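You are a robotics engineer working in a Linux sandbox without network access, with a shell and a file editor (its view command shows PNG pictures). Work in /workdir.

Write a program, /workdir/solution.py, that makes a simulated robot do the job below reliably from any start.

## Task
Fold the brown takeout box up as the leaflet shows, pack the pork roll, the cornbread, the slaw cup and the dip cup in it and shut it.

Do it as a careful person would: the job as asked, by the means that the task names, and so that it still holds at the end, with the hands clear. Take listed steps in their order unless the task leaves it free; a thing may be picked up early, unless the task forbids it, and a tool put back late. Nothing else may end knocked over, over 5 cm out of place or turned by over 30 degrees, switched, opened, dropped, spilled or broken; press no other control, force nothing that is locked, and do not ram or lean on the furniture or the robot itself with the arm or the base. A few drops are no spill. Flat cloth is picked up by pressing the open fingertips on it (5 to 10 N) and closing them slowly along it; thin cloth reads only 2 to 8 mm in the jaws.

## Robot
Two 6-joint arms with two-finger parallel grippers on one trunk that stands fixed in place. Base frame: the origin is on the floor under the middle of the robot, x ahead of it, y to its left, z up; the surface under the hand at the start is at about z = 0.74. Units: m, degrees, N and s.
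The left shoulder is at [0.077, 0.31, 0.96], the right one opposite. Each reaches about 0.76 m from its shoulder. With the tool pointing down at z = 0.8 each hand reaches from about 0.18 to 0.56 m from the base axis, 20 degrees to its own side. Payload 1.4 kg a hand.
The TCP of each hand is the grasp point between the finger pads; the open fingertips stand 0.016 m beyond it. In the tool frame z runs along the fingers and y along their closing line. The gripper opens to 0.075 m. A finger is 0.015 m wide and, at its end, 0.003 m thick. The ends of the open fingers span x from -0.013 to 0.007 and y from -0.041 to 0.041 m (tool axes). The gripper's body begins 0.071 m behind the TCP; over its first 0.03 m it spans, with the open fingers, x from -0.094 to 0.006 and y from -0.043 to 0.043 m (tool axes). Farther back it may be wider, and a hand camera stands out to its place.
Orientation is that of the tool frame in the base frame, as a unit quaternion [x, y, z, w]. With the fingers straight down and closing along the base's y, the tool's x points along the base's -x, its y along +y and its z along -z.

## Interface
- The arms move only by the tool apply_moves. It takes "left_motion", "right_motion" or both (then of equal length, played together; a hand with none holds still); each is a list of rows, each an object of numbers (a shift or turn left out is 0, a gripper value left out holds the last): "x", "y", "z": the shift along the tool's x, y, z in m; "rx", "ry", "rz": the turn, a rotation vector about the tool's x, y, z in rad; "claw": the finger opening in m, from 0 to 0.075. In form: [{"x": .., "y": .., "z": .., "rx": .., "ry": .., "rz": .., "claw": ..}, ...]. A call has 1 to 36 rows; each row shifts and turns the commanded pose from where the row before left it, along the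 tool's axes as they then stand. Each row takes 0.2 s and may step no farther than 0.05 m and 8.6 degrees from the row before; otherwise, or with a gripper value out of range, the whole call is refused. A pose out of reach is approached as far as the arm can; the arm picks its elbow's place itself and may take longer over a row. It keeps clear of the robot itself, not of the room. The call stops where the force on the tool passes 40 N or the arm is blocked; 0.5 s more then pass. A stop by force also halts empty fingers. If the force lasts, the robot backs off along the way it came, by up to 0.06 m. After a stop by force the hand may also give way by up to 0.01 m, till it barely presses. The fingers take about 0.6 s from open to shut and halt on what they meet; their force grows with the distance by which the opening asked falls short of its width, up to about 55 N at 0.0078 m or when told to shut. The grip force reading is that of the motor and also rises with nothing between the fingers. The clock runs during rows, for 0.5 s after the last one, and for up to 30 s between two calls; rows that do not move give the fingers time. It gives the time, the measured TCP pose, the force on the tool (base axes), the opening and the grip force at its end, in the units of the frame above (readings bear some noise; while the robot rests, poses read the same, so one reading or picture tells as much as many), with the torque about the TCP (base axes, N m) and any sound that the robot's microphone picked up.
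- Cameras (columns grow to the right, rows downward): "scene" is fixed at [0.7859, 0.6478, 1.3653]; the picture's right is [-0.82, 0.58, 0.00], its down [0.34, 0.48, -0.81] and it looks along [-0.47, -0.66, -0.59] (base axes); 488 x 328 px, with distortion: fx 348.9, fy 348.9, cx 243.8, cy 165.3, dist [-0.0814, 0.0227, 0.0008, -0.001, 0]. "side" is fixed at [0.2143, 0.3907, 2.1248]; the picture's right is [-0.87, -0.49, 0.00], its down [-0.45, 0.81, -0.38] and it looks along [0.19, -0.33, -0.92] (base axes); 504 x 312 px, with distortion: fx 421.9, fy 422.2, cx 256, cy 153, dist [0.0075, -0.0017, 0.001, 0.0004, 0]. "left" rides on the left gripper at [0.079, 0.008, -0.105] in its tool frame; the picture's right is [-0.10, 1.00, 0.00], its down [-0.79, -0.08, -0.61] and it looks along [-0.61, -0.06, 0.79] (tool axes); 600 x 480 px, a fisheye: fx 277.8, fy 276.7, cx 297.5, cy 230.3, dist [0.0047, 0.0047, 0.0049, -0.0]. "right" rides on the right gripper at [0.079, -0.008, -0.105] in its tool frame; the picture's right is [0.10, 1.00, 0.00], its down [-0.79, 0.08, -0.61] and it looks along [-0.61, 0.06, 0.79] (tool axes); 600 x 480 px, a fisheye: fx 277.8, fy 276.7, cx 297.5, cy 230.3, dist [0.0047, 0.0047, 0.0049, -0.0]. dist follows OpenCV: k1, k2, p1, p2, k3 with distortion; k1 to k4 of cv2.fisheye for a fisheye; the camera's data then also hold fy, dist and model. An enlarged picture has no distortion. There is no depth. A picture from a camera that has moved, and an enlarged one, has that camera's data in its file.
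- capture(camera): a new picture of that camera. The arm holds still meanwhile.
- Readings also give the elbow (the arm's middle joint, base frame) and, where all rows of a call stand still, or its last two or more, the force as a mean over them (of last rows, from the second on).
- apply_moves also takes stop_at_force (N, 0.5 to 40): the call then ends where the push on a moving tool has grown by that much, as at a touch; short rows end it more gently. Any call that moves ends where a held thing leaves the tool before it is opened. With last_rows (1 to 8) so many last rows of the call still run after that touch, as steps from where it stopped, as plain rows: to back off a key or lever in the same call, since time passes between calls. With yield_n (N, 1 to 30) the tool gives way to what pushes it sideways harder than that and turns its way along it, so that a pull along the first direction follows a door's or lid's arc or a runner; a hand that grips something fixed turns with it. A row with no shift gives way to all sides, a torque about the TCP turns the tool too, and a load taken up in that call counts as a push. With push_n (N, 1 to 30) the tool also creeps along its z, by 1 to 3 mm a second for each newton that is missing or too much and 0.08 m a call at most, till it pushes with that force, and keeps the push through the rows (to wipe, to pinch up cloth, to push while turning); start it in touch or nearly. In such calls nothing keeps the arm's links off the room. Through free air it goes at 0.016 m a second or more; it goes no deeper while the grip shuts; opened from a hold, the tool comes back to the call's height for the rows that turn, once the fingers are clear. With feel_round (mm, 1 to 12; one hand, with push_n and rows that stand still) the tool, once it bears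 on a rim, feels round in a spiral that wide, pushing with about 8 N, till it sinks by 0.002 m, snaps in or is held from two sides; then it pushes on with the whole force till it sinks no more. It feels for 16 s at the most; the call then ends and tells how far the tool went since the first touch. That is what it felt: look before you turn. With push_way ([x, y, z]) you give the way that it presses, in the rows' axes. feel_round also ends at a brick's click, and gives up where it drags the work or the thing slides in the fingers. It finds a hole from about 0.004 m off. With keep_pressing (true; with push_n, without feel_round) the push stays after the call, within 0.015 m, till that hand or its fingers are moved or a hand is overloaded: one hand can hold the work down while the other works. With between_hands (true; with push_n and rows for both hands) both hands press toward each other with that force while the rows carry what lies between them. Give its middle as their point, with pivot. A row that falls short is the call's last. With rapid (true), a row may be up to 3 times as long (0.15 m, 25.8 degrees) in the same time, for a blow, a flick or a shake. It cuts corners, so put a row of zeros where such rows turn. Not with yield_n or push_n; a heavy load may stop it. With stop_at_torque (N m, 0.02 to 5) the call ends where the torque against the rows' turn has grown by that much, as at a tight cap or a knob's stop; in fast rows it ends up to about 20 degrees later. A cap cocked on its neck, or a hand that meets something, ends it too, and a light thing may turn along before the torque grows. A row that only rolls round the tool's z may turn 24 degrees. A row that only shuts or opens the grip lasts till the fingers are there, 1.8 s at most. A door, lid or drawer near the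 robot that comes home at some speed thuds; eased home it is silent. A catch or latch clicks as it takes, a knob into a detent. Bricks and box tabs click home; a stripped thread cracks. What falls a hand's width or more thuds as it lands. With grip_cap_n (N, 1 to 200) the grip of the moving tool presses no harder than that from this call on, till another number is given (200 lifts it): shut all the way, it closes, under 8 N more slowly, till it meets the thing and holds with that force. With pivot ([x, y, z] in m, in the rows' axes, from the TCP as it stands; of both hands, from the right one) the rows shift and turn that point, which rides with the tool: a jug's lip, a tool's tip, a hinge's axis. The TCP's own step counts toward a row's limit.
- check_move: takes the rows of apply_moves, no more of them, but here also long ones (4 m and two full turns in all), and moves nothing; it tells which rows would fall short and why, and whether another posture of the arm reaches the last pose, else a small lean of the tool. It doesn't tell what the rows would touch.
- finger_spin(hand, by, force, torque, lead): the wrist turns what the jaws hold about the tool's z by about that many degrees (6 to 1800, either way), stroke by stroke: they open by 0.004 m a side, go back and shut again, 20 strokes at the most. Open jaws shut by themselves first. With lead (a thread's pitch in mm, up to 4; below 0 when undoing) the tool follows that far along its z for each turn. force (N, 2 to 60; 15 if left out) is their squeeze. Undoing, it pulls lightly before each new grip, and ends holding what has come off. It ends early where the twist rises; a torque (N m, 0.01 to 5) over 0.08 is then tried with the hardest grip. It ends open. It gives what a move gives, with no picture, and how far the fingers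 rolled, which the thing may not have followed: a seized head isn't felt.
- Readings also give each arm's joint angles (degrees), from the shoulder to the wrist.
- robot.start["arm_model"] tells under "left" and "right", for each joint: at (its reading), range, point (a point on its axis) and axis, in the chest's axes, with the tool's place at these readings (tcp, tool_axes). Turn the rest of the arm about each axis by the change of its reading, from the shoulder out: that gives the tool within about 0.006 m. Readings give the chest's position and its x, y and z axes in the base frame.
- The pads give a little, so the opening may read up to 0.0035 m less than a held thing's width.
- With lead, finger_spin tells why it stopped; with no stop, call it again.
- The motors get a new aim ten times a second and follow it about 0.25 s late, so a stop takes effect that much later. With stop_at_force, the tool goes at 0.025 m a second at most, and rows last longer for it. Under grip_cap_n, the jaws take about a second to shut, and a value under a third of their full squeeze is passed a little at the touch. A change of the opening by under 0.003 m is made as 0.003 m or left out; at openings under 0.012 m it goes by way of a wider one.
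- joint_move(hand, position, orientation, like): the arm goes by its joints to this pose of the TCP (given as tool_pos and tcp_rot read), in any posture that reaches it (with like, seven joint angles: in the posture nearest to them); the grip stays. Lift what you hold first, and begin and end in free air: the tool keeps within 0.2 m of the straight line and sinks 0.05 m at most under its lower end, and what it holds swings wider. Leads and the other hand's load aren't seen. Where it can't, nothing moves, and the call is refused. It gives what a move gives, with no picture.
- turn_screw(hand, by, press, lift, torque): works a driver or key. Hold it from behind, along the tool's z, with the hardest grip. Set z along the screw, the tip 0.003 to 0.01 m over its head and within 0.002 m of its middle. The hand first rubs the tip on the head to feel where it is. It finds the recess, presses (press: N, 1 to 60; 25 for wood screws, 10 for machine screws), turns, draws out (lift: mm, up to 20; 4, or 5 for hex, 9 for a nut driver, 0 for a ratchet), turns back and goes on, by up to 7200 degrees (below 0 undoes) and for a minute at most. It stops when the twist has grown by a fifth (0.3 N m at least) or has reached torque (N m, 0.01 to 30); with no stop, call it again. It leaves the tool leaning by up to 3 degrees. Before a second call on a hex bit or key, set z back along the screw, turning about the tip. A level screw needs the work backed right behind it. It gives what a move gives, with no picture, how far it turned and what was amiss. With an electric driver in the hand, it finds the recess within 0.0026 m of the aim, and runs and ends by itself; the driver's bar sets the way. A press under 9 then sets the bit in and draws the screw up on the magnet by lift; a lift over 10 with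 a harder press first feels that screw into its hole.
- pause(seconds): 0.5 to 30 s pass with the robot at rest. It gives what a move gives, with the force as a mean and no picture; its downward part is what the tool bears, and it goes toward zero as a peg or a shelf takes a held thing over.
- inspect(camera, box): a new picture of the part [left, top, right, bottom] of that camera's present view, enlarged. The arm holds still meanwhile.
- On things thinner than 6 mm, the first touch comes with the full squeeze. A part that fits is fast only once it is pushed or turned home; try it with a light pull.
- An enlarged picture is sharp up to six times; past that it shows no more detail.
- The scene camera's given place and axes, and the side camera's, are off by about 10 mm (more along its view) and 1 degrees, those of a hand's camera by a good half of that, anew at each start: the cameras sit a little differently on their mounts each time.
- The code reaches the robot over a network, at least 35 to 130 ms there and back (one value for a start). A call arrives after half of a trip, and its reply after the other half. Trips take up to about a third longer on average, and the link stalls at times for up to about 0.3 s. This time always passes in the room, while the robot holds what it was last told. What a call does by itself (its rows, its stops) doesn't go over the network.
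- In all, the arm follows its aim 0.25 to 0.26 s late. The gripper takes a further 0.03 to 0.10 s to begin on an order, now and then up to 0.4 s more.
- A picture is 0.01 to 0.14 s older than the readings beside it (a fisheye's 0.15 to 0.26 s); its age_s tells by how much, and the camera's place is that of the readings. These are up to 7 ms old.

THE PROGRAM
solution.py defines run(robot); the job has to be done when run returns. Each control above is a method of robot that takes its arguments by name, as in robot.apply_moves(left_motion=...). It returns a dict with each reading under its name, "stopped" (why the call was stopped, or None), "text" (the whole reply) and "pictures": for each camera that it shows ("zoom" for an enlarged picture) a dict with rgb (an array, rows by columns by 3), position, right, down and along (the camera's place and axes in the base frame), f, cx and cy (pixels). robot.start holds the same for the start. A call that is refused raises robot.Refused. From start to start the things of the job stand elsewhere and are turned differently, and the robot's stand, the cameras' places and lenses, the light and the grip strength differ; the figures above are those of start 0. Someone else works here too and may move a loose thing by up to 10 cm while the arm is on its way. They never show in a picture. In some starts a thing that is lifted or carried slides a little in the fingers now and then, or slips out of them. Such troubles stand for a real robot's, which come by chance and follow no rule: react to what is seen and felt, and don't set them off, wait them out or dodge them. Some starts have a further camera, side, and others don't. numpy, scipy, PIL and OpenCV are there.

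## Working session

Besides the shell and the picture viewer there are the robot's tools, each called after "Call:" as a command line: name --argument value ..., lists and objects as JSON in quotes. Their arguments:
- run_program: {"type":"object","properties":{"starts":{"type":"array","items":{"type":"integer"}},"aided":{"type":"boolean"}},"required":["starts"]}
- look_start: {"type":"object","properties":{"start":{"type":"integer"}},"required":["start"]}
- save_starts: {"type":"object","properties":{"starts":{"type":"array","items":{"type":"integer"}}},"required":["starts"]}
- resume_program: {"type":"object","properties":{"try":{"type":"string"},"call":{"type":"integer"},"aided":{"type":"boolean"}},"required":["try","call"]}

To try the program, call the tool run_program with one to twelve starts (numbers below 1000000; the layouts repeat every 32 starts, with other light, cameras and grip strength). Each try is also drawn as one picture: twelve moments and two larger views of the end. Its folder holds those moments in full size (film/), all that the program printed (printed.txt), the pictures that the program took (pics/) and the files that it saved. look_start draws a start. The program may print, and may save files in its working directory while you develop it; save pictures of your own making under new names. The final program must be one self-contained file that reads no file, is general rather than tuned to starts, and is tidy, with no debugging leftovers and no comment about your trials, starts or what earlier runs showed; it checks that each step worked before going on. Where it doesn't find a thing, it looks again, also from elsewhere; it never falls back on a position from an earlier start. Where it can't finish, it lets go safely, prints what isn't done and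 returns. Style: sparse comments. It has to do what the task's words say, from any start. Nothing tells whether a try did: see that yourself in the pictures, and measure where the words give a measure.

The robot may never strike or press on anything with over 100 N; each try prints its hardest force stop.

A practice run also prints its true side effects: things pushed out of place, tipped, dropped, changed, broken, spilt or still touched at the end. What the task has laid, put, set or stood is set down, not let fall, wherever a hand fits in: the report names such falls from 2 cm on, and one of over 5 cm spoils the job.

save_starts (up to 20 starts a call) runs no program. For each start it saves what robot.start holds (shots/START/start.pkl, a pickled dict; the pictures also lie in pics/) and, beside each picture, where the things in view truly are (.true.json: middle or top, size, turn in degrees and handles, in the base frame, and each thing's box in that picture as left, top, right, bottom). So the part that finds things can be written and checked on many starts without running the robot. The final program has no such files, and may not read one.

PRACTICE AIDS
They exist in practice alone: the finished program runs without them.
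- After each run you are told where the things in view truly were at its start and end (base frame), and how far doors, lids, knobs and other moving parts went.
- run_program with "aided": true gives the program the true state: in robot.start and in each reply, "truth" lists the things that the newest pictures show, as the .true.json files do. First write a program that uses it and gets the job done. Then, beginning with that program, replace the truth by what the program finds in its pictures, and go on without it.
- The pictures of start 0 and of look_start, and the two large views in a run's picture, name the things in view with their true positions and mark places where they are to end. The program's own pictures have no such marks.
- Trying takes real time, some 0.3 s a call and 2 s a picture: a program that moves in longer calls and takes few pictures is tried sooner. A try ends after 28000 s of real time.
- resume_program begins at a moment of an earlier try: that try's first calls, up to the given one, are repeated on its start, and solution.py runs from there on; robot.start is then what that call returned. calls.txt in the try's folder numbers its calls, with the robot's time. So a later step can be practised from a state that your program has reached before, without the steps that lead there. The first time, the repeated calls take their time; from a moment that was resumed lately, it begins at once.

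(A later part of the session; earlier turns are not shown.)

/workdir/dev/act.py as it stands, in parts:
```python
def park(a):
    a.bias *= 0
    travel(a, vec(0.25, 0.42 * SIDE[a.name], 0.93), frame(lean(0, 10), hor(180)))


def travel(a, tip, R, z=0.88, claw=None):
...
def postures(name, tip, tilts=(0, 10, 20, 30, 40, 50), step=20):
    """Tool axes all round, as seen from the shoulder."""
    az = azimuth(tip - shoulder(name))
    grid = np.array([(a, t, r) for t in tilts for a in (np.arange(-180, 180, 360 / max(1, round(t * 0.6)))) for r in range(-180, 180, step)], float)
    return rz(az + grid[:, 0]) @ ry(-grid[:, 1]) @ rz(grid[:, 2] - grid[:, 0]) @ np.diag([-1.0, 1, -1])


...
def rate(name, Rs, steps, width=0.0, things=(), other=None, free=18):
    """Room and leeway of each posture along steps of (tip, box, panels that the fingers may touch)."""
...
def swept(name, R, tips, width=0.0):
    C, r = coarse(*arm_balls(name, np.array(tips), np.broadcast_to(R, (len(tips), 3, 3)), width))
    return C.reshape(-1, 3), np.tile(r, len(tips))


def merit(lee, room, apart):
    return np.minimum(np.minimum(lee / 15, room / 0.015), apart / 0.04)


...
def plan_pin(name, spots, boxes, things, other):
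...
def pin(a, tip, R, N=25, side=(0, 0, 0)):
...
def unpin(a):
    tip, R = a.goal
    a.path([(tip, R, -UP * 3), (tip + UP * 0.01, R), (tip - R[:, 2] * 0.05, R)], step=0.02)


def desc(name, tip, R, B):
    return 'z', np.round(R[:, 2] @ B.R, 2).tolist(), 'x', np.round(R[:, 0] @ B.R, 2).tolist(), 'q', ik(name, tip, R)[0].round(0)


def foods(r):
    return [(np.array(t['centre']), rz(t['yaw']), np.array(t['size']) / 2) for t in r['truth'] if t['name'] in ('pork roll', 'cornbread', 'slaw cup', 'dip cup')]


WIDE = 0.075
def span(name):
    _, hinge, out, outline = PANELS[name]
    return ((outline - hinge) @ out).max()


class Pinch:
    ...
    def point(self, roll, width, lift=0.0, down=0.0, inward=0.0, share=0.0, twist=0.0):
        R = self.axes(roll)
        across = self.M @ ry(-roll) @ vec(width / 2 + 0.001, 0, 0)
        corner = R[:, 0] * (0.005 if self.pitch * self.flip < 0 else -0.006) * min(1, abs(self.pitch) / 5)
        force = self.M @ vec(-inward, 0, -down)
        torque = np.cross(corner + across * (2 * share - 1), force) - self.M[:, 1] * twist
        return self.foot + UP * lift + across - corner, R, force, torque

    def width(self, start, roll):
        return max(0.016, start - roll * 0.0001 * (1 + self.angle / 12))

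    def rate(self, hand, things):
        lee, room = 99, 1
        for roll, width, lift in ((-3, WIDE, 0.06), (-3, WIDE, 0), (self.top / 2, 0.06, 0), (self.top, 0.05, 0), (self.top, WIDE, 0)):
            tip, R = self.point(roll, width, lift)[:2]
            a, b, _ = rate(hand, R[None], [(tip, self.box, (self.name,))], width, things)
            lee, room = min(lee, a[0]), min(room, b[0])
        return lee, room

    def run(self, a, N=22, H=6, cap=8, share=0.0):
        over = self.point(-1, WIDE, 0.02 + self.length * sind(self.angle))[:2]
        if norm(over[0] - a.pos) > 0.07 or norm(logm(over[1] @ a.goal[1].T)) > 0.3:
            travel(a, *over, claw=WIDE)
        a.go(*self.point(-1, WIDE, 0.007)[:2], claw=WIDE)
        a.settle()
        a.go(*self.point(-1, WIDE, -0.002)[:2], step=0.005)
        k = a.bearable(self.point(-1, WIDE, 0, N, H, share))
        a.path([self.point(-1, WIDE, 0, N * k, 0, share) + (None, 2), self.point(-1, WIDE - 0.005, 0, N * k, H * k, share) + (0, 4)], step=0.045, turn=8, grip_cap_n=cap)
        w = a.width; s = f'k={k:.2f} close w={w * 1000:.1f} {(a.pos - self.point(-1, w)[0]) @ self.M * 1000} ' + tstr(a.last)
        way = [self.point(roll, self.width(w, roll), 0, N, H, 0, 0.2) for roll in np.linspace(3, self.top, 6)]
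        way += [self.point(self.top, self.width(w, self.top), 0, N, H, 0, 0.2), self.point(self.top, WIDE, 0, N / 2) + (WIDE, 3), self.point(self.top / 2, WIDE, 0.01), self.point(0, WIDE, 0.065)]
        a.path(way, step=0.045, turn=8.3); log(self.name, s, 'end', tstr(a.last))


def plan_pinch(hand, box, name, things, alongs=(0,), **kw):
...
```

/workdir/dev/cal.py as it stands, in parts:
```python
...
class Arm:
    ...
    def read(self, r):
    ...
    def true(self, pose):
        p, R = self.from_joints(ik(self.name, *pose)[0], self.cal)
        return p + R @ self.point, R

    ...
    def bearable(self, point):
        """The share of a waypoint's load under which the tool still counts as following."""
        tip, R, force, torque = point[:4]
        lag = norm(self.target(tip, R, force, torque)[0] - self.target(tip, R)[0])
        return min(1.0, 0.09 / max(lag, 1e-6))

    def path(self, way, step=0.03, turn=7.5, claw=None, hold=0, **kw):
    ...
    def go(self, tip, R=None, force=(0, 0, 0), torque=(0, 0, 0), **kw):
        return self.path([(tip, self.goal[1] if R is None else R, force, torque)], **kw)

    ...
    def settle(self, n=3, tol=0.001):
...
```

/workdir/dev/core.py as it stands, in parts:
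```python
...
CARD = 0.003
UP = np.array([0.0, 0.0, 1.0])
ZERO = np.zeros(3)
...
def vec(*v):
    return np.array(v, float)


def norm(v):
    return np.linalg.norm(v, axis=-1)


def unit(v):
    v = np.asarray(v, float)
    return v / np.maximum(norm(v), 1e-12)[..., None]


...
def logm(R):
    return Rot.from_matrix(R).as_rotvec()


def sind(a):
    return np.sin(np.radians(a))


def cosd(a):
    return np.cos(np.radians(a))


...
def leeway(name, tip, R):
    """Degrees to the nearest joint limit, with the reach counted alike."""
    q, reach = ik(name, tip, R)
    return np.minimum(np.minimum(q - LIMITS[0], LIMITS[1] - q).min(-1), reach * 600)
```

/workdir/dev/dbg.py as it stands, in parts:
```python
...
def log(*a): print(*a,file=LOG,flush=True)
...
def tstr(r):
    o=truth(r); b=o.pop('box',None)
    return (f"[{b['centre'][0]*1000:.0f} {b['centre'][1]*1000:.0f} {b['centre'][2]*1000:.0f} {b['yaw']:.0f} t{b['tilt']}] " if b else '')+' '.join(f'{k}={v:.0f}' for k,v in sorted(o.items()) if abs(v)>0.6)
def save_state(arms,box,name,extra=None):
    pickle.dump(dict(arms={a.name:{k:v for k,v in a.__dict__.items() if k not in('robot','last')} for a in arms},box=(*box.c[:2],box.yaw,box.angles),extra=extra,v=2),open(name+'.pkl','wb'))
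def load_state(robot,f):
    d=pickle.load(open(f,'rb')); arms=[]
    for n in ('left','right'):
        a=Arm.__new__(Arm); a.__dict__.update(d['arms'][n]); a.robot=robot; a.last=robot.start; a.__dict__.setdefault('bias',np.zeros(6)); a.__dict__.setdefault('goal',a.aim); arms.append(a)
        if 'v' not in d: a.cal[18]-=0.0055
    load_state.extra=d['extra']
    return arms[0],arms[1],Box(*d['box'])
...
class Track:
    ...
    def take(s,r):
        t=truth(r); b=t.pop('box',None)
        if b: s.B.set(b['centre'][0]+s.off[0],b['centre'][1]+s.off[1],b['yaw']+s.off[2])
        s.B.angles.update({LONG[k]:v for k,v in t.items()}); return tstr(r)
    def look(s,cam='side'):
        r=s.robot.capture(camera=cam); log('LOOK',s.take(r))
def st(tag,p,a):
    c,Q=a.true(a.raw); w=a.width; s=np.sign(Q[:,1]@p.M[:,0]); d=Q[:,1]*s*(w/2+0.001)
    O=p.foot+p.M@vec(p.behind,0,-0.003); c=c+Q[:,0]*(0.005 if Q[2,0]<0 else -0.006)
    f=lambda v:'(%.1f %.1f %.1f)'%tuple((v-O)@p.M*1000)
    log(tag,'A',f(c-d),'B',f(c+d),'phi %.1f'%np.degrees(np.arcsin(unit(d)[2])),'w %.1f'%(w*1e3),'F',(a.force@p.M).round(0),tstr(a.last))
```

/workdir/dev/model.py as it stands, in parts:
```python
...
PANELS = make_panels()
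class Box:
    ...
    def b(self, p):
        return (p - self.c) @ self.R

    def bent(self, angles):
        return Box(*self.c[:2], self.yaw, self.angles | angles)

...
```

View /workdir/start0/pics/000_scene.png

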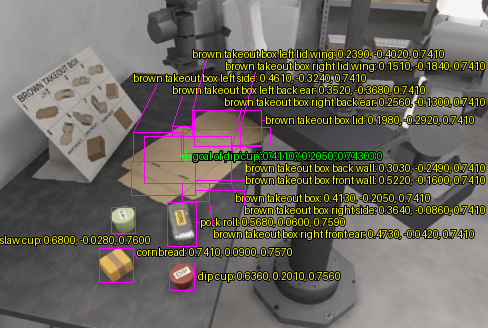

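```bash
cd /workdir; cat dev/dbg.py dev/vis.py mk.sh res.sh last.sh; cat runs/025_start17/solution.py | tail -45; tail -40 solution.py
```

```text
import pickle
np.set_printoptions(suppress=True,linewidth=200,precision=1)
LOG=open('log.txt','w')
def log(*a): print(*a,file=LOG,flush=True)
def notes(r): return ' | '.join(l for l in r['text'].split('\n') if not l.startswith(('t:','left_','right_','left joints','right joints','chest','stops so far')))[:260]
SHORT={'back wall':'bw','right back ear':'rbe','right side':'rs','left back ear':'lbe','lid':'lid','left side':'ls','right lid wing':'rw','front wall':'fw','left lid wing':'lw','right front ear':'rfe','wall top':'top','inner wall':'iw','left front ear':'lfe','lid flap':'flap'}
def truth(r):
    o={}
    for t in r.get('truth',[]):
        if t['name']=='brown takeout box': o['box']=t
        elif 'now' in t: o[SHORT[t['name'][18:]]]=t['now']
    return o
def tstr(r):
    o=truth(r); b=o.pop('box',None)
    return (f"[{b['centre'][0]*1000:.0f} {b['centre'][1]*1000:.0f} {b['centre'][2]*1000:.0f} {b['yaw']:.0f} t{b['tilt']}] " if b else '')+' '.join(f'{k}={v:.0f}' for k,v in sorted(o.items()) if abs(v)>0.6)
def save_state(arms,box,name,extra=None):
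    pickle.dump(dict(arms={a.name:{k:v for k,v in a.__dict__.items() if k not in('robot','last')} for a in arms},box=(*box.c[:2],box.yaw,box.angles),extra=extra,v=2),open(name+'.pkl','wb'))
def load_state(robot,f):
    d=pickle.load(open(f,'rb')); arms=[]
    for n in ('left','right'):
        a=Arm.__new__(Arm); a.__dict__.update(d['arms'][n]); a.robot=robot; a.last=robot.start; a.__dict__.setdefault('bias',np.zeros(6)); a.__dict__.setdefault('goal',a.aim); arms.append(a)
        if 'v' not in d: a.cal[18]-=0.0055
    load_state.extra=d['extra']
    return arms[0],arms[1],Box(*d['box'])
def show(tag,a,B):
    rec(a); p,R=a.true(a.raw); W=a.push
    f=lambda v,k=1,d=0:'('+' '.join(f'{x*k:.{d}f}' for x in v)+')'
    log(tag,'tip',f(B.b(p),1000,1),'err',f((p-a.goal[0])@B.R,1000),f(np.degrees(logm(R@a.goal[1].T))@B.R),'push',f(W@B.R,1,1),'|F|',round(np.linalg.norm(a.force)),'w',round(a.width*1000,1),a.last.get(a.name+'_finger_force'),tstr(a.last))
REC=[]
def rec(a):
    r=a.last; n=a.name
    REC.append((n,a.cmd,a.raw,r[n+'_wrist_force'],r[n+'_wrist_torque'],r.get(n+'_joint angles')))
    pickle.dump(REC,open('rec.pkl','wb'))

LONG={'bw':'back','rbe':'near back ear','rs':'near','lbe':'far back ear','lid':'lid','ls':'far','rw':'near wing','fw':'front','lw':'far wing','rfe':'near front ear','top':'top','iw':'inner','lfe':'far front ear','flap':'flap'}
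class Track:
    def __init__(s,robot,B,off): s.robot,s.B,s.off=robot,B,np.array(off)
    def take(s,r):
        t=truth(r); b=t.pop('box',None)
        if b: s.B.set(b['centre'][0]+s.off[0],b['centre'][1]+s.off[1],b['yaw']+s.off[2])
        s.B.angles.update({LONG[k]:v for k,v in t.items()}); return tstr(r)
    def look(s,cam='side'):
        r=s.robot.capture(camera=cam); log('LOOK',s.take(r))
def st(tag,p,a):
    c,Q=a.true(a.raw); w=a.width; s=np.sign(Q[:,1]@p.M[:,0]); d=Q[:,1]*s*(w/2+0.001)
    O=p.foot+p.M@vec(p.behind,0,-0.003); c=c+Q[:,0]*(0.005 if Q[2,0]<0 else -0.006)
    f=lambda v:'(%.1f %.1f %.1f)'%tuple((v-O)@p.M*1000)
    log(tag,'A',f(c-d),'B',f(c+d),'phi %.1f'%np.degrees(np.arcsin(unit(d)[2])),'w %.1f'%(w*1e3),'F',(a.force@p.M).round(0),tstr(a.last))
def project(c,Q):
    x,y,z=Q[...,0],Q[...,1],Q[...,2]; d=c.get('dist')
    if c.get('model')=='fisheye':
        r=np.hypot(x,y); th=np.arctan2(r,z); t2=th*th
        s=th*(1+t2*(d[0]+t2*(d[1]+t2*(d[2]+t2*d[3]))))/np.maximum(r,1e-9)
        u,v=x*s,y*s
    else:
        z=np.maximum(z,1e-4); u,v=x/z,y/z
        if d is not None:
            r2=np.minimum(u*u+v*v,2); k=1+r2*(d[0]+r2*(d[1]+r2*d[4]))
            u,v=u*k+2*d[2]*u*v+d[3]*(r2+2*u*u), v*k+d[2]*(r2+2*v*v)+2*d[3]*u*v
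    return np.stack([c['cx']+c['f']*u, c['cy']+c.get('fy',c['f'])*v],-1)
def campose(c):
    U,_,V=np.linalg.svd(np.array([c['right'],c['down'],c['along']],float).T); return np.array(c['position'],float),U@V
HALF=np.array([(0,-202),(39.6,-202),(41.5,-205),(72.5,-205),(74.4,-202),(95.9,-202),(99,-145.5),(102.6,-145.5),(104.8,-147.7),(142.3,-147.7),(152.5,-128),(152.5,-88.8),(154.4,-88.8),(154.4,88.8),(152.5,88.8),(152.5,128),(142.3,147.7),(104.8,147.7),(97.2,150.7),(106,152.4),(115,158.7),(124,169),(133,182.7),(141.5,200.4),(141.5,293.3),(97.2,310.2),(97.2,317.6),(91.5,317.6),(80,362),(0,362)])/1000
OUTLINE=np.r_[HALF,HALF[-2:0:-1]*[-1,1]]
def outline_points(gap=0.005):
    P,N=[],[]
    for a,b in zip(OUTLINE,np.roll(OUTLINE,-1,0)):
        l=np.linalg.norm(b-a)
        if l<0.011: continue
        n=max(1,int((l-0.006)/gap)); d=(b-a)/l
        for t in np.linspace(0.004,l-0.004,n) if n>1 else [l/2]:
            P.append([*(a+d*t),0.003]); N.append([d[1],-d[0],0])
    return np.array(P),np.array(N)
def cardness(rgb):
    f=cv2.GaussianBlur(rgb.astype(np.float32),(0,0),0.8)
    return np.sqrt(np.maximum(f[...,0]-0.75*f[...,2],0)+4)
def sample(img,uv):
    s=uv.shape[:-1]; uv=uv.astype(np.float32).reshape(-1,s[-1] if len(s)>1 else 1,2)
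    return cv2.remap(img,uv[...,0],uv[...,1],cv2.INTER_LINEAR,borderMode=cv2.BORDER_REPLICATE).reshape(s)
def fit_flat(c,t,R,reach=(30,20,12,8,5,3,3),dbg=None):
    """t,R: camera pose in box frame"""
    P0,N=outline_points(); img=cardness(c['rgb']); H,W=img.shape; R0,t0=R,t
    for w in reach:
        P=P0.copy(); P[((t-P)*N).sum(1)>0,2]=0.0003
        f=lambda t,R,P=P: project(c,(P-t)@R)
        uv=f(t,R); T=project(c,(P+np.cross([0,0,1],N)*1e-3-t)@R)-uv; n=np.c_[T[:,1],-T[:,0]]; n/=np.linalg.norm(n,axis=1)[:,None]
        n*=np.sign(((project(c,(P+N*1e-3-t)@R)-uv)*n).sum(1))[:,None]
        s=np.arange(-w-1.5,w+1.51,0.5); prof=sample(img,uv[:,None]+n[:,None]*s[None,:,None])
        g=prof[:,:-6]-prof[:,6:]; k=np.argmax(g*(1-0.3*np.abs(s[3:-3])/w),1).clip(1,g.shape[1]-2); i=np.arange(len(k))
        a,b,d=g[i,k-1],g[i,k],g[i,k+1]; off=s[3:-3][k]+0.5*np.clip(0.5*(a-d)/np.minimum(a-2*b+d,-1e-6),-1,1)
        ok=(uv[:,0]>4)&(uv[:,0]<W-5)&(uv[:,1]>4)&(uv[:,1]<H-5)&(b>1.3)
        if c.get('model')=='fisheye': ok&=np.hypot(uv[:,0]-c['cx'],uv[:,1]-c['cy'])<300
        J=np.stack([((f(t+e*1e-4,R)-uv)*n).sum(1)/1e-4 for e in np.eye(3)]+[((f(t,Rot.from_rotvec(e*1e-4).as_matrix()@R)-uv)*n).sum(1)/1e-4 for e in np.eye(3)],1)
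        x=np.zeros(6); lam=np.diag([1/0.02**2]*3+[1/0.08**2]*3)*max(1,w*w/4); cur=np.r_[t-t0,Rot.from_matrix(R@R0.T).as_rotvec()]
        for sc in (w,w/2,w/4,w/6,w/6):
            e=off-J@x; wt=ok/(1+(e/max(sc,0.6))**2)**2
            x=np.linalg.solve(J.T@(J*wt[:,None])+lam,J.T@(wt*off)-lam@cur)
        t=t+x[:3]; R=Rot.from_rotvec(x[3:]).as_matrix()@R
    good=ok&(np.abs(e)<1.2)
    if dbg is not None:
        im=c['rgb'].copy()
        for p,g in zip(f(t,R),good): cv2.circle(im,(int(p[0]*8),int(p[1]*8)),8,(0,255,0) if g else (255,0,0),-1,shift=3)
        dbg.append(im)
    return t,R,good.sum(),np.sqrt(np.mean(e[good]**2))
def fingertip(c,guess,up):
    """apex of a dark finger over card, in pixels"""
    k=4; r=26; up=unit(up); side=np.array([-up[1],up[0]])
    a,b=np.meshgrid(np.arange(-r*k,r*k+1)/k,np.arange(-r*k,r*k+1)/k)
    uv=guess+a[...,None]*side-b[...,None]*up
    red=sample(c['rgb'][...,0].astype(np.float32),uv); card=sample(cardness(c['rgb']),uv)
    lo,hi=np.percentile(red,2),np.percentile(red,60)
    if hi<lo+50: return None
    n,lab,st,_=cv2.connectedComponentsWithStats((red<(lo+hi)/2).astype(np.uint8))
    if n<2: return None
    j=1+np.argmax(st[1:,4]); m=lab==j; top=st[j,1]
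    if top<5*k or top>(2*r-10)*k or not m[-1].any(): return None
    xs=np.nonzero(m[top:top+3*k])[1]; x=xs.mean()
    if not 7*k<x<(2*r-7)*k or m[top+8*k].sum()>19*k: return None
    x=int(x); ring=card[top-4*k:top+8*k,x-7*k:x+7*k][~cv2.dilate(m.astype(np.uint8),np.ones((4*k+1,4*k+1)))[top-4*k:top+8*k,x-7*k:x+7*k].astype(bool)]
    if ring.min()<0.8*np.median(ring) or np.median(ring)<4.5: return None
    return guess+(xs.mean()/k-r)*side-(top/k-r)*up
#!/bin/bash
cat dev/core.py dev/model.py dev/dbg.py dev/vis.py dev/cal.py dev/act.py - > solution.py
#!/bin/bash
D=$(./last.sh); echo $D; sed 's/  */ /g' $D/log.txt; python3 mont.py m.png ${1:-4} ${2:-0.7} $(ls $D/pics/*.png | grep -v /000 | tail -n +${3:-2})
#!/bin/bash
ls -d runs/* | sort -V | tail -${1:-1}
    def residuals(x):
        b = Box(*(start + x[:3] * [0.02, 0.02, 3]))
        out = [x]
        for i, arm in enumerate(arms):
            cal = x[3 + i * n:3 + (i + 1) * n] * CAL_SIGMA
            tip = -arm.mount[0] @ arm.mount[1]
            for q, t, Rc in arm.views:
                p, R = arm.camera(q, cal)
                out += [(p + R @ tip - b.w(t + Rc @ tip)) / 0.0008, logm(R @ (b.R @ Rc).T) / 0.004]
            for s in (1, -1):
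                seen = [(y, *uv) for y, uv in arm.tips if y * s > 0]
                if seen:
                    y, u, v = np.median(seen, 0)
                    out.append((arm.tip_pixel(arm.pic, y, cal) - [u, v]) / 0.3)
        return np.concatenate(out)

    x = least_squares(residuals, np.r_[0, 0, 0, np.concatenate([a.cal / CAL_SIGMA for a in arms])], max_nfev=6).x
    fit = least_squares(residuals, x, loss='soft_l1', f_scale=2, max_nfev=8)
    box.set(*(start + fit.x[:3] * [0.02, 0.02, 3]))
    for i, arm in enumerate(arms):
        arm.cal = fit.x[3 + i * n:3 + (i + 1) * n] * CAL_SIGMA
    return np.sqrt(np.mean(fit.fun[len(x):] ** 2))
def feasible(side,t,R):
    q,m=ik(side,t,R)
    cam=t+R@np.array([0.079,0,-0.121])
    return m>0.02 and abs(q[3])<78 and abs(q[5])<100 and abs(q[4])<60 and cam[0]>0.22 and cam[2]>0.79
def park(a):
    a.go(vec(0.25,0.42*SIDE[a.name],0.95),frame(lean(0,10),hor(180)))
def run(robot):
    L,R=Arm(robot,'left'),Arm(robot,'right'); tb=truth(robot.start)['box']; B=Box(*tb['centre'][:2],tb['yaw']); rng=np.random.default_rng(0)
    park(L); park(R)
    for a in (R,L):
        k=0; h=a.name
        while k<8:
            t=B.w(rng.uniform(-0.06,0.12),rng.uniform(-0.2,0.2),rng.uniform(0.05,0.14))
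            az=azimuth(t-shoulder(h))
            Rr=frame(lean(az+rng.uniform(-90,90),rng.uniform(0,45)),hor(az+180+rng.uniform(-90,90)))
            if not feasible(h,t,Rr): continue
            if k==0: a.go([t[0],t[1],0.93],Rr)
            a.go(t,Rr,hold=1); log(take_view(a,B)); k+=1
        a.go([*a.pos[:2],0.93]); park(a)
    t0=time.time(); log('rms',calibrate([L,R],B),B.c*1000,B.yaw,time.time()-t0)
    for a in (L,R): log(len(a.views),len(a.tips),a.cal/CAL_SIGMA)
    robot.capture(camera='scene')
    save_state([L,R],B,'cal')
        over = self.point(-1, WIDE, 0.02 + self.length * sind(self.angle))[:2]
        if norm(over[0] - a.pos) > 0.07 or norm(logm(over[1] @ a.goal[1].T)) > 0.3:
            travel(a, *over, claw=WIDE)
        a.go(*self.point(-1, WIDE, 0.007)[:2], claw=WIDE)
        a.settle()
        a.go(*self.point(-1, WIDE, -0.002)[:2], step=0.005)
        k = a.bearable(self.point(-1, WIDE, 0, N, H, share))
        a.path([self.point(-1, WIDE, 0, N * k, 0, share) + (None, 2), self.point(-1, WIDE - 0.005, 0, N * k, H * k, share) + (0, 4)], step=0.045, turn=8, grip_cap_n=cap)
        w = a.width; s = f'k={k:.2f} close w={w * 1000:.1f} {(a.pos - self.point(-1, w)[0]) @ self.M * 1000} ' + tstr(a.last)
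        way = [self.point(roll, self.width(w, roll), 0, N, H, 0, 0.2) for roll in np.linspace(3, self.top, 6)]
        way += [self.point(self.top, self.width(w, self.top), 0, N, H, 0, 0.2), self.point(self.top, WIDE, 0, N / 2) + (WIDE, 3), self.point(self.top / 2, WIDE, 0.01), self.point(0, WIDE, 0.065)]
        a.path(way, step=0.045, turn=8.3); log(self.name, s, 'end', tstr(a.last))


def plan_pinch(hand, box, name, things, alongs=(0,), **kw):
    best = None
    for along in alongs:
        for flip in (1, -1):
            for pitch in range(-40, 41, 10):
                p = Pinch(box, name, along, pitch, flip, **kw)
                lee, room = p.rate(hand, things)
                score = min(lee / 15, room / 0.012, 1) - abs(pitch) / 200
                if best is None or score > best[0]:
                    best = score, p, lee, room
    log('plan', name, 'score %.2f' % best[0], best[1].pitch, best[1].flip, 'lee %.0f room %.0f' % (best[2], best[3] * 1000))
    return best[1]
def run(robot):
    L,R,B=load_state(robot,'/workdir/runs/025_start17/cal.pkl')
    T=Track(robot,B,[B.c[0]-0.412,B.c[1]+0.213,B.yaw-175]); r=robot.capture(camera='side'); things=foods(r); a=R; phi=-1.5
    for pitch,flip in ((15,1),(-15,1),(0,-1),(-15,-1),(15,-1)):
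        p=Pinch(B,'near',0,pitch,flip); N,H=20,6
        log(pitch,flip,ik('right',*p.point(phi,WIDE)[:2])[0])
        travel(a,*p.point(phi,WIDE,0.03)[:2],claw=WIDE,z=0.8 if a.pos[2]<0.85 else 0.88)
        a.go(*p.point(phi,WIDE,0.007)[:2],claw=WIDE); a.settle()
        a.go(*p.point(phi,WIDE,-0.002)[:2],step=0.005); st('touch',p,a)
        a.path([p.point(phi,WIDE,0,N,0,0)+(None,2),p.point(phi,WIDE-0.005,0,N,H,0)+(None,2)],step=0.045,turn=8); st('H',p,a)
        a.grip(0,8,3); st('close',p,a); w=a.width
        for roll in (3,9):
            a.path([p.point(roll,w,0,N,H,0,0.2)],step=0.045,turn=8); st(f'roll{roll}',p,a)
        a.path([p.point(3,a.width,0,3),p.point(0,WIDE,0.01)+(WIDE,2),p.point(0,WIDE,0.03)]); T.take(a.last)
```

```bash
cd /workdir; python3 lay.py; cat runs/035_start17/printed.txt | tail -40
```

```text
0 [ 0.413 -0.205] 112.0 [('pork', [19, -24]), ('corn', [15, -41]), ('slaw', [6, -31]), ('dip ', [29, -36])]
1 [ 0.262 -0.167] 126.0 [('pork', [14, -43]), ('corn', [6, -49]), ('slaw', [-8, -42]), ('dip ', [8, -31])]
2 [ 0.401 -0.172] 170.0 [('pork', [15, -36]), ('corn', [14, -21]), ('slaw', [-11, -33]), ('dip ', [4, -35])]
3 [ 0.316 -0.149] 138.0 [('pork', [7, -37]), ('corn', [-3, -35]), ('slaw', [-9, -48]), ('dip ', [-16, -23])]
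4 [ 0.414 -0.098] 133.0 [('pork', [11, -42]), ('corn', [-1, -45]), ('slaw', [12, -30]), ('dip ', [-5, -36])]
5 [ 0.412 -0.205] 143.0 [('pork', [31, -36]), ('corn', [26, -20]), ('slaw', [2, -41]), ('dip ', [13, -25])]
6 [ 0.343 -0.094] 159.0 [('pork', [-16, -48]), ('corn', [-18, -32]), ('slaw', [-31, -19]), ('dip ', [-8, -34])]
7 [ 0.324 -0.173] 143.0 [('pork', [-22, -31]), ('corn', [-3, -35]), ('slaw', [-18, -15]), ('dip ', [-7, -27])]
8 [ 0.379 -0.104] 140.0 [('pork', [6, -35]), ('corn', [-7, -29]), ('slaw', [-11, -38]), ('dip ', [-22, -25])]
9 [0.449 0.086] 183.0 [('pork', [7, -41]), ('corn', [11, -27]), ('slaw', [-16, -38]), ('dip ', [1, -28])]
10 [ 0.312 -0.218] 149.0 [('pork', [-12, -41]), ('corn', [-19, -32]), ('slaw', [-8, -27]), ('dip ', [3, -28])]
11 [ 0.361 -0.073] 149.0 [('pork', [-5, -28]), ('corn', [-19, -30]), ('slaw', [-6, -47]), ('dip ', [-15, -19])]
12 [ 0.282 -0.106] 141.0 [('pork', [-2, -42]), ('corn', [-13, -31]), ('slaw', [-22, -39]), ('dip ', [6, -27])]
13 [ 0.377 -0.191] 163.0 [('pork', [11, -38]), ('corn', [15, -24]), ('slaw', [-12, -35]), ('dip ', [-13, -50])]
14 [ 0.322 -0.121] 150.0 [('pork', [-1, -35]), ('corn', [-15, -41]), ('slaw', [-22, -27]), ('dip ', [7, -26])]
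15 [ 0.315 -0.218] 129.0 [('pork', [12, -44]), ('corn', [14, -28]), ('slaw', [1, -30]), ('dip ', [-8, -40])]
16 [0.454 0.038] 131.0 [('pork', [-20, -20]), ('corn', [-6, -33]), ('slaw', [10, -38]), ('dip ', [6, -26])]
17 [ 0.412 -0.213] 175.0 [('pork', [-6, -26]), ('corn', [9, -28]), ('slaw', [-13, -41]), ('dip ', [-1, -43])]
18 [ 0.409 -0.213] 181.0 [('pork', [-23, -35]), ('corn', [6, -27]), ('slaw', [-8, -33]), ('dip ', [4, -41])]
19 [ 0.455 -0.292] 203.0 [('pork', [-4, -31]), ('corn', [-25, -31]), ('slaw', [-23, -41]), ('dip ', [-13, -45])]
20 [ 0.389 -0.099] 131.0 [('pork', [10, -41]), ('corn', [-4, -41]), ('slaw', [11, -31]), ('dip ', [3, -32])]
21 [ 0.431 -0.234] 158.0 [('pork', [14, -46]), ('corn', [7, -29]), ('slaw', [1, -40]), ('dip ', [-5, -27])]
22 [ 0.3  -0.13] 123.0 [('pork', [10, -33]), ('corn', [17, -22]), ('slaw', [-16, -31]), ('dip ', [-3, -29])]
23 [ 0.346 -0.231] 169.0 [('pork', [-1, -37]), ('corn', [-13, -32]), ('slaw', [10, -27]), ('dip ', [-6, -50])]
24 [ 0.304 -0.125] 120.0 [('pork', [11, -28]), ('corn', [-1, -42]), ('slaw', [-12, -33]), ('dip ', [19, -16])]
25 [ 0.354 -0.152] 136.0 [('pork', [-4, -29]), ('corn', [-15, -35]), ('slaw', [9, -26]), ('dip ', [-3, -43])]
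26 [ 0.45  -0.268] 184.0 [('pork', [-14, -43]), ('corn', [-3, -36]), ('slaw', [2, -27]), ('dip ', [1, -50])]
27 [ 0.36  -0.144] 123.0 [('pork', [14, -22]), ('corn', [0, -31]), ('slaw', [20, -31]), ('dip ', [17, -14])]
28 [ 0.275 -0.156] 137.0 [('pork', [2, -33]), ('corn', [-3, -45]), ('slaw', [-20, -36]), ('dip ', [-20, -24])]
29 [ 0.28  -0.227] 142.0 [('pork', [-5, -46]), ('corn', [7, -31]), ('slaw', [-5, -30]), ('dip ', [-17, -28])]
30 [ 0.473 -0.165] 155.0 [('pork', [13, -34]), ('corn', [18, -18]), ('slaw', [-1, -29]), ('dip ', [23, -25])]
```

```bash
cd /workdir; sed 's/  */ /g' runs/035_start17/log.txt | cut -c1-220; cat dev/x1.py
```

```text
15 1 [ 37.3 32.1 125.2 31.7 -12.1 -47.2]
touch A (-17.7 0.2 3.5) B (59.3 0.1 1.6) phi -1.4 w 75.0 F [1. 0. 2.] [412 -213 741 175 t0] 
H A (-17.2 -3.2 1.4) B (59.8 -3.3 -0.1) phi -1.1 w 75.0 F [ 8. 1. 23.] [412 -213 741 175 t0] 
close A (-15.0 -3.4 1.5) B (54.5 -2.9 -0.1) phi -1.3 w 67.5 F [ 6. -0. 21.] [411 -213 741 175 t0] 
roll3 A (-15.2 -3.5 1.6) B (53.4 -2.9 4.5) phi 2.4 w 66.6 F [ 9. -1. 23.] [411 -213 741 176 t0] rs=5
roll9 A (-16.1 -4.0 1.2) B (51.7 -3.4 10.5) phi 7.8 w 66.4 F [10. 1. 22.] [411 -213 741 176 t0] rs=12
-15 1 [ 21.9 17. 142.5 12.6 12.9 -64. ]
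touch A (-18.0 -0.3 3.5) B (59.0 -0.3 1.1) phi -1.8 w 75.0 F [ 1. -1. 3.] [413 -215 741 176 t0] 
H A (-18.8 -0.3 3.3) B (58.1 -0.0 1.0) phi -1.7 w 75.0 F [ 9. -0. 23.] [413 -215 741 176 t0] 
NOTE right stopped in row 1 (right hand): the force on the tool passed its limit at 40 N (the readings are from after the stop); the commanded pose is now the measured one
close A (-13.3 0.3 3.3) B (54.8 0.6 1.9) phi -1.2 w 66.1 F [-0. 0. -1.] [412 -215 741 176 t0] rs=1
NOTE right stopped in row 1 (right hand): the force on the tool passed its limit at 40 N (the readings are from after the stop); the commanded pose is now the measured one
roll3 A (-22.3 -0.3 3.4) B (48.9 -0.4 3.2) phi -0.1 w 69.2 F [2. 0. 1.] [420 -215 741 175 t0] rs=1
roll9 A (-29.7 -1.5 3.4) B (40.3 -0.8 10.3) phi 5.7 w 68.3 F [10. -0. 22.] [425 -215 741 175 t0] rs=1
0 -1 [ 11.8 18.9 142. 17.7 -0.4 106.2]
touch A (-17.8 -6.1 3.3) B (59.0 -6.0 1.1) phi -1.7 w 74.8 F [1. 2. 4.] [424 -215 741 175 t0] rs=1
H A (-19.9 -4.0 3.2) B (56.5 -4.6 0.3) phi -2.2 w 74.5 F [ 8. 3. 22.] [425 -215 741 175 t0] rs=1
close A (-18.8 -4.0 3.0) B (53.1 -4.5 0.2) phi -2.2 w 70.0 F [ 6. 1. 22.] [424 -215 741 175 t0] rs=1
roll3 A (-19.4 -4.3 3.2) B (52.5 -5.0 5.3) phi 1.6 w 70.0 F [11. 2. 22.] [424 -215 741 175 t0] rs=6
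roll9 A (-20.1 -4.4 3.5) B (50.7 -5.0 12.8) phi 7.5 w 69.4 F [11. 1. 25.] [425 -215 741 175 t0] rs=14
-15 -1 [ 2.5 21.6 144.7 10.4 14.7 97.1]
touch A (-18.4 -0.6 3.4) B (58.6 -0.6 1.0) phi -1.8 w 75.0 F [1. 0. 4.] [426 -214 741 175 t0] 
H A (-19.4 2.1 2.5) B (57.5 1.6 0.0) phi -1.8 w 75.0 F [ 6. 2. 27.] [426 -214 741 175 t0] 
close A (-18.7 2.1 2.4) B (56.4 1.4 0.1) phi -1.8 w 73.1 F [ 6. 2. 26.] [425 -214 741 175 t0] 
roll3 A (-19.5 1.7 2.4) B (40.5 0.2 3.1) phi 0.6 w 58.0 F [ 5. 0. 19.] [427 -214 741 175 t0] 
roll9 A (-19.2 1.5 2.8) B (26.6 0.0 6.7) phi 4.9 w 44.0 F [ 8. 0. 20.] [427 -214 741 175 t0] 
15 -1 [ 21.1 22.2 134.2 28.9 -14.2 116.3]
touch A (-18.1 -0.7 3.5) B (58.9 -0.9 1.5) phi -1.5 w 75.0 F [2. 2. 2.] [430 -213 741 175 t0] 
H A (-20.4 -0.1 3.5) B (55.7 -0.8 1.1) phi -1.9 w 74.2 F [10. 3. 21.] [431 -213 741 175 t0] 
close A (-19.6 -0.3 3.4) B (52.9 -0.9 0.9) phi -1.9 w 70.6 F [ 8. 2. 20.] [431 -213 741 175 t0] 
NOTE right stopped in row 1 (right hand): the force on the tool passed its limit at 40 N (the readings are from after the stop); the commanded pose is now the measured one
roll3 A (-16.3 0.7 3.7) B (54.6 0.5 3.8) phi 0.1 w 68.9 F [-1. -1. 0.] [434 -212 741 175 t0] rs=1
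roll9 A (-36.8 -2.4 3.6) B (35.3 -2.9 9.4) phi 4.6 w 70.3 F [ 9. 1. 21.] [449 -212 741 175 t0] rs=1
def overhang(Rs,n):
    tips=hand_balls(0)[:16]
    P=tips[:,:3]@np.swapaxes(Rs,1,2); h=P[...,2]-P[...,2].min(1,keepdims=True); f=P@n+tips[:,3]
    low=np.where(h<0.002,f,-1).max(1); return np.degrees(np.arctan2(f-low[:,None],h+0.002)).max(1)
def wall_plan(B,name,along,things):
    O,M=B.bent({name:0}).hinge(name); O=O+B.R[:,1]*along
    arc=[(0,0.053),(12,0.053),(25,0.053),(40,0.053),(55,0.051),(75,0.046),(95,0.042),(115,0.042),(135,0.042)]
    def at(th,r): return O+M@ry(-th)@vec(r,0,-0.003*min(1,th/60))
    Rs=postures('right',O,step=15)
    steps=[(at(th,r)+UP*0.004,B.bent({name:th}),(name,)) for th,r in arc[::2]]
    lee,room,apart=rate('right',Rs,steps,0,things)
    over=overhang(Rs,-M[:,0])
    score=np.minimum(merit(lee,room,apart),1)-over/40+0.2*-Rs[:,2,2]
    i=np.argmax(score); log('wall',name,score[i],lee[i],room[i],'over',over[i],*desc('right',at(0,0.055),Rs[i],B))
    R=Rs[i]
    other=swept('right',R,[s[0] for s in steps])
    p=plan_pin('left',[B.w(x,y,CARD) for x in (-0.04,0,0.04) for y in (-0.07,-0.03)],[s[1] for s in steps[::2]],things,other)
    log('pin',p[0],B.b(p[1])*1000,np.round(p[3]),*desc('left',*p[1:3],B))
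    return O,M,arc,at,R,p
```

```bash
cd /workdir; cp dev/act.py dev/act_old.py; python3 - <<'E'
s=open('dev/act.py').read()
i=s.index('    def run(self, a, N=22'); j=s.index('def plan_pinch')
s=s[:i]+'''    def run(self, a, start=-1.3, N=17, H=4, cap=8):
        """Returns 'lifted', or how it failed."""
        over = self.point(start, WIDE, 0.02 + self.length * sind(self.angle))[:2]
        if norm(over[0] - a.pos) > 0.07 or norm(logm(over[1] @ a.goal[1].T)) > 0.3:
            travel(a, *over, claw=WIDE)
        a.go(*self.point(start, WIDE, 0.007)[:2], claw=WIDE)
        a.settle()
        a.path([self.point(start, WIDE, -0.001)[:2] + (ZERO, ZERO, None, 2), self.point(start, WIDE, 0, 10) + (None, 2)])
        st('press', self, a)
        before = a.pos
        edge = self.behind + self.length * cosd(self.angle)
        a.path([self.point(start, edge, 0, 10, 1.5) + (edge - 0.011, 1), self.point(start, edge, 0, 10, 1.5) + (None, 2)], grip_cap_n=4)
        st('close', self, a)
        w, result = a.width, 'lifted'
        if a.short:
            result = 'stopped'
        elif w < edge - 0.008:
            result = 'high' if (a.pos - before) @ self.M[:, 0] < 0 else 'low'
        else:
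            N *= a.bearable(self.point(0, w, 0, N, H))
            a.path([self.point(start + 0.7, w, 0, N, H) + (None, 2), self.point(2, w, 0, N, H, 0, 0.2) + (0, 2), self.point(9, self.width(w, 9), 0, N, H, 0, 0.2) + (None, 2)], grip_cap_n=cap)
            st('roll9', self, a)
            if a.short or a.width < w - 0.006 - self.angle * 0.0003:
                result = 'slipped'
            else:
                a.path([self.point(roll, self.width(w, roll), 0, N, H, 0, 0.2) for roll in np.linspace(14, self.top, 5)])
                st('top', self, a)
        p, R = a.true(a.raw)
        if result == 'lifted' and not a.short and a.width > 0.012:
            a.path([self.point(self.top, WIDE, 0, N * 0.6) + (WIDE, 3), self.point(self.top / 2, WIDE, 0.01), self.point(0, WIDE, 0.06)])
        else:
            a.path([(p, R), (p - R[:, 2] * 0.008, R), (p - R[:, 2] * 0.012, R, ZERO, ZERO, WIDE, 3), self.point(0, WIDE, 0.06)])
        log(self.name, result, tstr(a.last))
        return result


'''+s[j:]
s+='''

def finger_edges():
    depth = np.arange(0, 60, 2.0)
    half = np.interp(depth, (0, 28, 68), (2, 6.5, 23.5))
    return np.array([(x, s * h, -d) for d, h in zip(depth, half) for x in (6, -7 - 0.93 * d) for s in (1, -1)]) / 1000


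EDGES = finger_edges()


def standoff(box, name, P, away, Rs):
    """How far from P the shut fingers must stand to just touch the panel's outer face."""
    O, M = box.hinge(name)
    _, hinge, out, outline = PANELS[name]
    along = (outline - hinge) @ np.cross(UP, out)
    K = np.linalg.inv(np.stack([M[:, 0], M[:, 1], away], 1))
    Q = (P - O + M[:, 2] * CARD / 2 + EDGES @ np.swapaxes(Rs, -1, -2)) @ K.T
    inside = (Q[..., 0] > 0) & (Q[..., 0] < span(name)) & (Q[..., 1] > along.min()) & (Q[..., 1] < along.max())
    return np.where(inside, -Q[..., 2], -0.03).max(-1)


class Stroke:
    """Shut fingers push a panel's outer face through steps of (box, panel, radius, place along the hinge, force)."""

    def __init__(self, steps):
        self.steps = steps

    def contact(self, step, Rs):
        box, name, radius, along, _ = step
        O, M = box.hinge(name)
        P = O + M @ vec(radius, along, 0)
        away = unit(vec(*-M[:2, 2], max(-M[2, 2], 0)))
        d = standoff(box, name, P, away, Rs)
        lever = (d - standoff(box.bent({name: box.angles[name] + 12}), name, P, away, Rs)) / np.radians(12)
        return P + away * d[:, None], away, lever

    def plan(self, hand, things, other=None, count=1):
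        O = self.steps[len(self.steps) // 2][0].hinge(self.steps[0][1])[0]
        Rs = postures(hand, O, step=20)
        Rs = Rs[leeway(hand, np.broadcast_to(O + UP * 0.02, Rs.shape[:-1]), Rs) > 0]
        if not len(Rs):
            return []
        contacts = [self.contact(step, Rs) for step in self.steps]
        tips = [c[0] for c in contacts]
        first = tips[0] + contacts[0][1] * 0.012
        moves = [(first - Rs[..., 2] * 0.05, self.steps[0][0], ()), (first, *self.steps[0][:1], self.steps[0][1:2])]
        moves += [(tip, step[0], step[1:2]) for tip, step in zip(tips, self.steps)]
        lee, room, apart = rate(hand, Rs, moves, 0, things, other)
        lever = np.min([c[2] / max(0.02, step[2]) for c, step in zip(contacts, self.steps)], 0)
        stand = np.max([norm(c[0] - step[0].hinge(step[1])[0] - step[0].hinge(step[1])[1] @ vec(step[2], step[3], 0)) for c, step in zip(contacts[1:], self.steps[1:])], 0)
        score = np.minimum(np.minimum(merit(lee, room, apart), lever / 0.7), 1) - stand * 8 + 0.1 * -Rs[:, 2, 2]
        out = []
        for i in np.argsort(-score):
            if all(np.trace(Rs[i].T @ R) < 2.5 for _, R, _, _ in out):
                out.append((score[i], Rs[i], [m[0][i] for m in moves], (lee[i], room[i] * 1000, apart[i] * 1000, lever[i] * 100, stand[i] * 1000)))
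                if len(out) == count:
                    break
        return out

    def run(self, a, R, tips, most=7, calls=2):
        travel(a, tips[0], R, claw=0)
        a.go(tips[1])
        a.settle()
        a.go(tips[2], step=0.008)
        extra = 0.0
        todo = list(zip(tips[2:], self.steps))[1:]
        groups = [todo[i:i + calls] for i in range(0, len(todo), calls)] + [todo[-1:]] * 2
        for group in groups:
            way = []
            for tip, step in group:
                normal = step[0].hinge(step[1])[1][:, 2]
                push = unit(normal - 2 * self.contact(step, R[None])[1])
                way.append((tip, R, push * np.clip(step[4] + extra, 0, most), ZERO, None, 2))
            a.path(way, step=0.02)
            behind = (tip - a.pos) @ push
            log('  stroke', step[1], '%.0f' % step[0].angles[step[1]], 'f %.1f behind %.1f' % (step[4] + extra, behind * 1000), 'err', step[0].b(a.pos) * 1000 - step[0].b(tip) * 1000, tstr(a.last))
            extra = np.clip(extra + behind * 120, -step[4], most - step[4])
            if a.short:
                break
        return behind

    def leave(self, a):
        p, R = a.true(a.raw)
        a.path([(p, R), (p - R[:, 2] * 0.03 + UP * 0.02, R), (p - R[:, 2] * 0.04 + UP * 0.04, R)], step=0.02)


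def plan_pair(strokes, spots, things, hands=('right', 'left')):
    best = None
    for hand in hands:
        holder = 'left' if hand == 'right' else 'right'
        options = sorted(((*o, s) for s in strokes for o in s.plan(hand, things, count=3)), key=lambda o: -o[0])[:4]
        for score, R, tips, info, stroke in options:
            if best and score < best[0]:
                break
            boxes = [s[0] for s in stroke.steps]
            p = plan_pin(holder, spots, [boxes[0], boxes[len(boxes) // 2], boxes[-1]], things, swept(hand, R, tips))
            total = min(score, p[0] + 0.25)
            if best is None or total > best[0]:
                best = total, hand, stroke, R, tips, p, info
    total, hand, stroke, R, tips, p, info = best
    B = stroke.steps[0][0]
    log('pair %.2f' % total, hand, stroke.steps[0][1], np.round(info), *desc(hand, tips[2], R, B), '| pin %.2f' % p[0], B.b(p[1]) * 1000, np.round(p[3]), *desc('left' if hand == 'right' else 'right', *p[1:3], B))
    return best


def wall_stroke(B, name, along):
    angles = np.linspace(B.angles[name], 136, 8)
    return Stroke([(B.bent({name: a}), name, np.interp(a, (10, 45, 90), (0.03, 0.036, 0.042)), along, np.interp(a, (B.angles[name], 45, 136), (1, 3, 4))) for a in angles])


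def ear_stroke(B, name, top=150):
    side = np.sign(B.hinge(name)[1][2, 1])
    angles = np.linspace(B.angles[name], top, 8)
    return Stroke([(B.bent({name: a}), name, 0.04, side * 0.004, np.interp(a, (0, 30, 150), (0.5, 1.5, 2))) for a in angles])
'''
open('dev/act.py','w').write(s)
E
./mk.sh <<'E'
def run(robot):
    L,R,B=load_state(robot,'/workdir/runs/025_start17/cal.pkl'); A={'left':L,'right':R}
    T=Track(robot,B,[B.c[0]-0.412,B.c[1]+0.213,B.yaw-175]); r=robot.capture(camera='side'); things=foods(r)
    for name in ('near','far'):
        start=-1.3
        for k in range(5):
            p=plan_pinch('right',B,name,things,top=38)
            res=p.run(R,start); start+={'high':-1.2,'low':1.2}.get(res,0)
            T.take(R.last)
            if B.angles[name]>14: break
    park(R); T.look()
    save_state([L,R],B,'s1',things)
    for name in ('near',):
        t0=time.time()
        spots=[B.w(x,y,CARD) for x in (-0.04,0,0.04) for y in (-0.065,0,0.065)]
        total,hand,stroke,Rr,tips,p,info=plan_pair([wall_stroke(B,name,s) for s in (-0.04,0.04)],spots,things); log('t',time.time()-t0)
        a,h=A[hand],A['left' if hand=='right' else 'right']
        pin(h,p[1],p[2],14)
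        stroke.run(a,Rr,tips); robot.capture(camera='scene'); stroke.leave(a); park(a); unpin(h); park(h); T.look()
    save_state([L,R],B,'s2',things)
E
```

```text
(no output)
```

Call:
resume_program --try "025_start17" --call 41 --aided true

```text
start 17: the program ran to its end; ended at 233 s after 89 calls; force stops 1, the hardest at 40 N; side effects: none; picture: runs/036_start17/film.png
truly, at the start (base frame, m): brown takeout box middle [0.412, -0.213, 0.741], turned 175.0 degrees; pork roll middle [0.495, 0.037, 0.759], turned -2.0 degrees; brown takeout box inside top [0.412, -0.215, 0.743], turned 175.0 degrees; cornbread middle [0.349, 0.072, 0.757], turned 54.0 degrees; slaw cup middle [0.577, 0.185, 0.76], turned -172.0 degrees; dip cup middle [0.459, 0.211, 0.756], turned 15.0 degrees; brown takeout box right side middle [0.285, -0.203, 0.741], turned to 0.0 degrees (shut 90.0, open 0.0); brown takeout box right front ear middle [0.294, -0.086, 0.741], turned to -0.0 degrees (shut 90.0, open 0.0); brown takeout box front wall middle [0.422, -0.095, 0.741], turned to -0.0 degrees (shut 90.0, open 0.0); brown takeout box wall top middle [0.424, -0.066, 0.741], turned to -0.0 degrees (shut 90.0, open 0.0); brown takeout box right back ear middle [0.275, -0.32, 0.741], turned to 0.0 degrees (shut 90.0, open 0.0); brown takeout box inner wall middle [0.426, -0.036, 0.741], turned to -0.0 degrees (shut 90.0, open 0.0); brown takeout box back wall middle [0.403, -0.331, 0.741], turned to -0.0 degrees (shut 90.0, open 0.0); brown takeout box left side middle [0.54, -0.223, 0.741], turned to 0.0 degrees (shut 90.0, open 0.0); brown takeout box left front ear middle [0.549, -0.106, 0.741], turned to -0.0 degrees (shut 90.0, open 0.0); brown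 takeout box right lid wing middle [0.276, -0.438, 0.741], turned to 0.0 degrees (shut 90.0, open 0.0)
truly, at the end (base frame, m): brown takeout box middle [0.428, -0.203, 0.741], turned -177.0 degrees; pork roll middle [0.495, 0.037, 0.759], turned -2.0 degrees; brown takeout box inside top [0.428, -0.205, 0.743], turned -177.0 degrees; cornbread middle [0.349, 0.072, 0.757], turned 54.0 degrees; slaw cup middle [0.577, 0.185, 0.76], turned -172.0 degrees; dip cup middle [0.459, 0.211, 0.756], turned 15.0 degrees; brown takeout box right back ear middle [0.317, -0.326, 0.763], turned to 0.0 degrees (shut 90.0, open 0.0); brown takeout box right lid wing middle [0.322, -0.444, 0.742], turned to 0.0 degrees (shut 90.0, open 0.0); brown takeout box lid middle [0.439, -0.434, 0.741], turned to 0.0 degrees (shut 90.0, open 0.0); brown takeout box right side middle [0.311, -0.209, 0.763], turned to 53.7 degrees (shut 90.0, open 0.0); brown takeout box back wall middle [0.434, -0.321, 0.741], turned to -0.0 degrees (shut 90.0, open 0.0); brown takeout box lid flap middle [0.445, -0.542, 0.741], turned to 0.0 degrees (shut 90.0, open 0.0); brown takeout box left lid wing middle [0.557, -0.432, 0.742], turned to 0.1 degrees (shut 90.0, open 0.0); brown takeout box right front ear middle [0.305, -0.092, 0.763], turned to -0.0 degrees (shut 90.0, open 0.0); brown takeout box left back ear middle [0.561, -0.314, 0.743], turned to 0.3 degrees (shut 90.0, open 0.0); brown takeout box front wall middle [0.422, -0.085, 0.742], turned to 0.2 degrees (shut 90.0, open 0.0)
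truly, parts that move: brown takeout box right side turns from 90 (shut) to 0 (open) degrees: 0 at the start, 0 to 101.6 on the way, 53.7 at the end; brown takeout box right front ear turns from 90 (shut) to 0 (open) degrees: -0 at the start, -0 to -0 on the way, -0 at the end; brown takeout box front wall turns from 90 (shut) to 0 (open) degrees: -0 at the start, -0 to 0.3 on the way, 0.2 at the end; brown takeout box wall top turns from 90 (shut) to 0 (open) degrees: -0 at the start, -0.1 to -0 on the way, -0.1 at the end; brown takeout box right back ear turns from 90 (shut) to 0 (open) degrees: 0 at the start, 0 to 0 on the way, 0 at the end; brown takeout box inner wall turns from 90 (shut) to 0 (open) degrees: -0 at the start, -0 to -0 on the way, -0 at the end; brown takeout box back wall turns from 90 (shut) to 0 (open) degrees: -0 at the start, -0.1 to 0.3 on the way, -0 at the end; brown takeout box left side turns from 90 (shut) to 0 (open) degrees: 0 at the start, -0.1 to 13.9 on the way, 3.6 at the end
```

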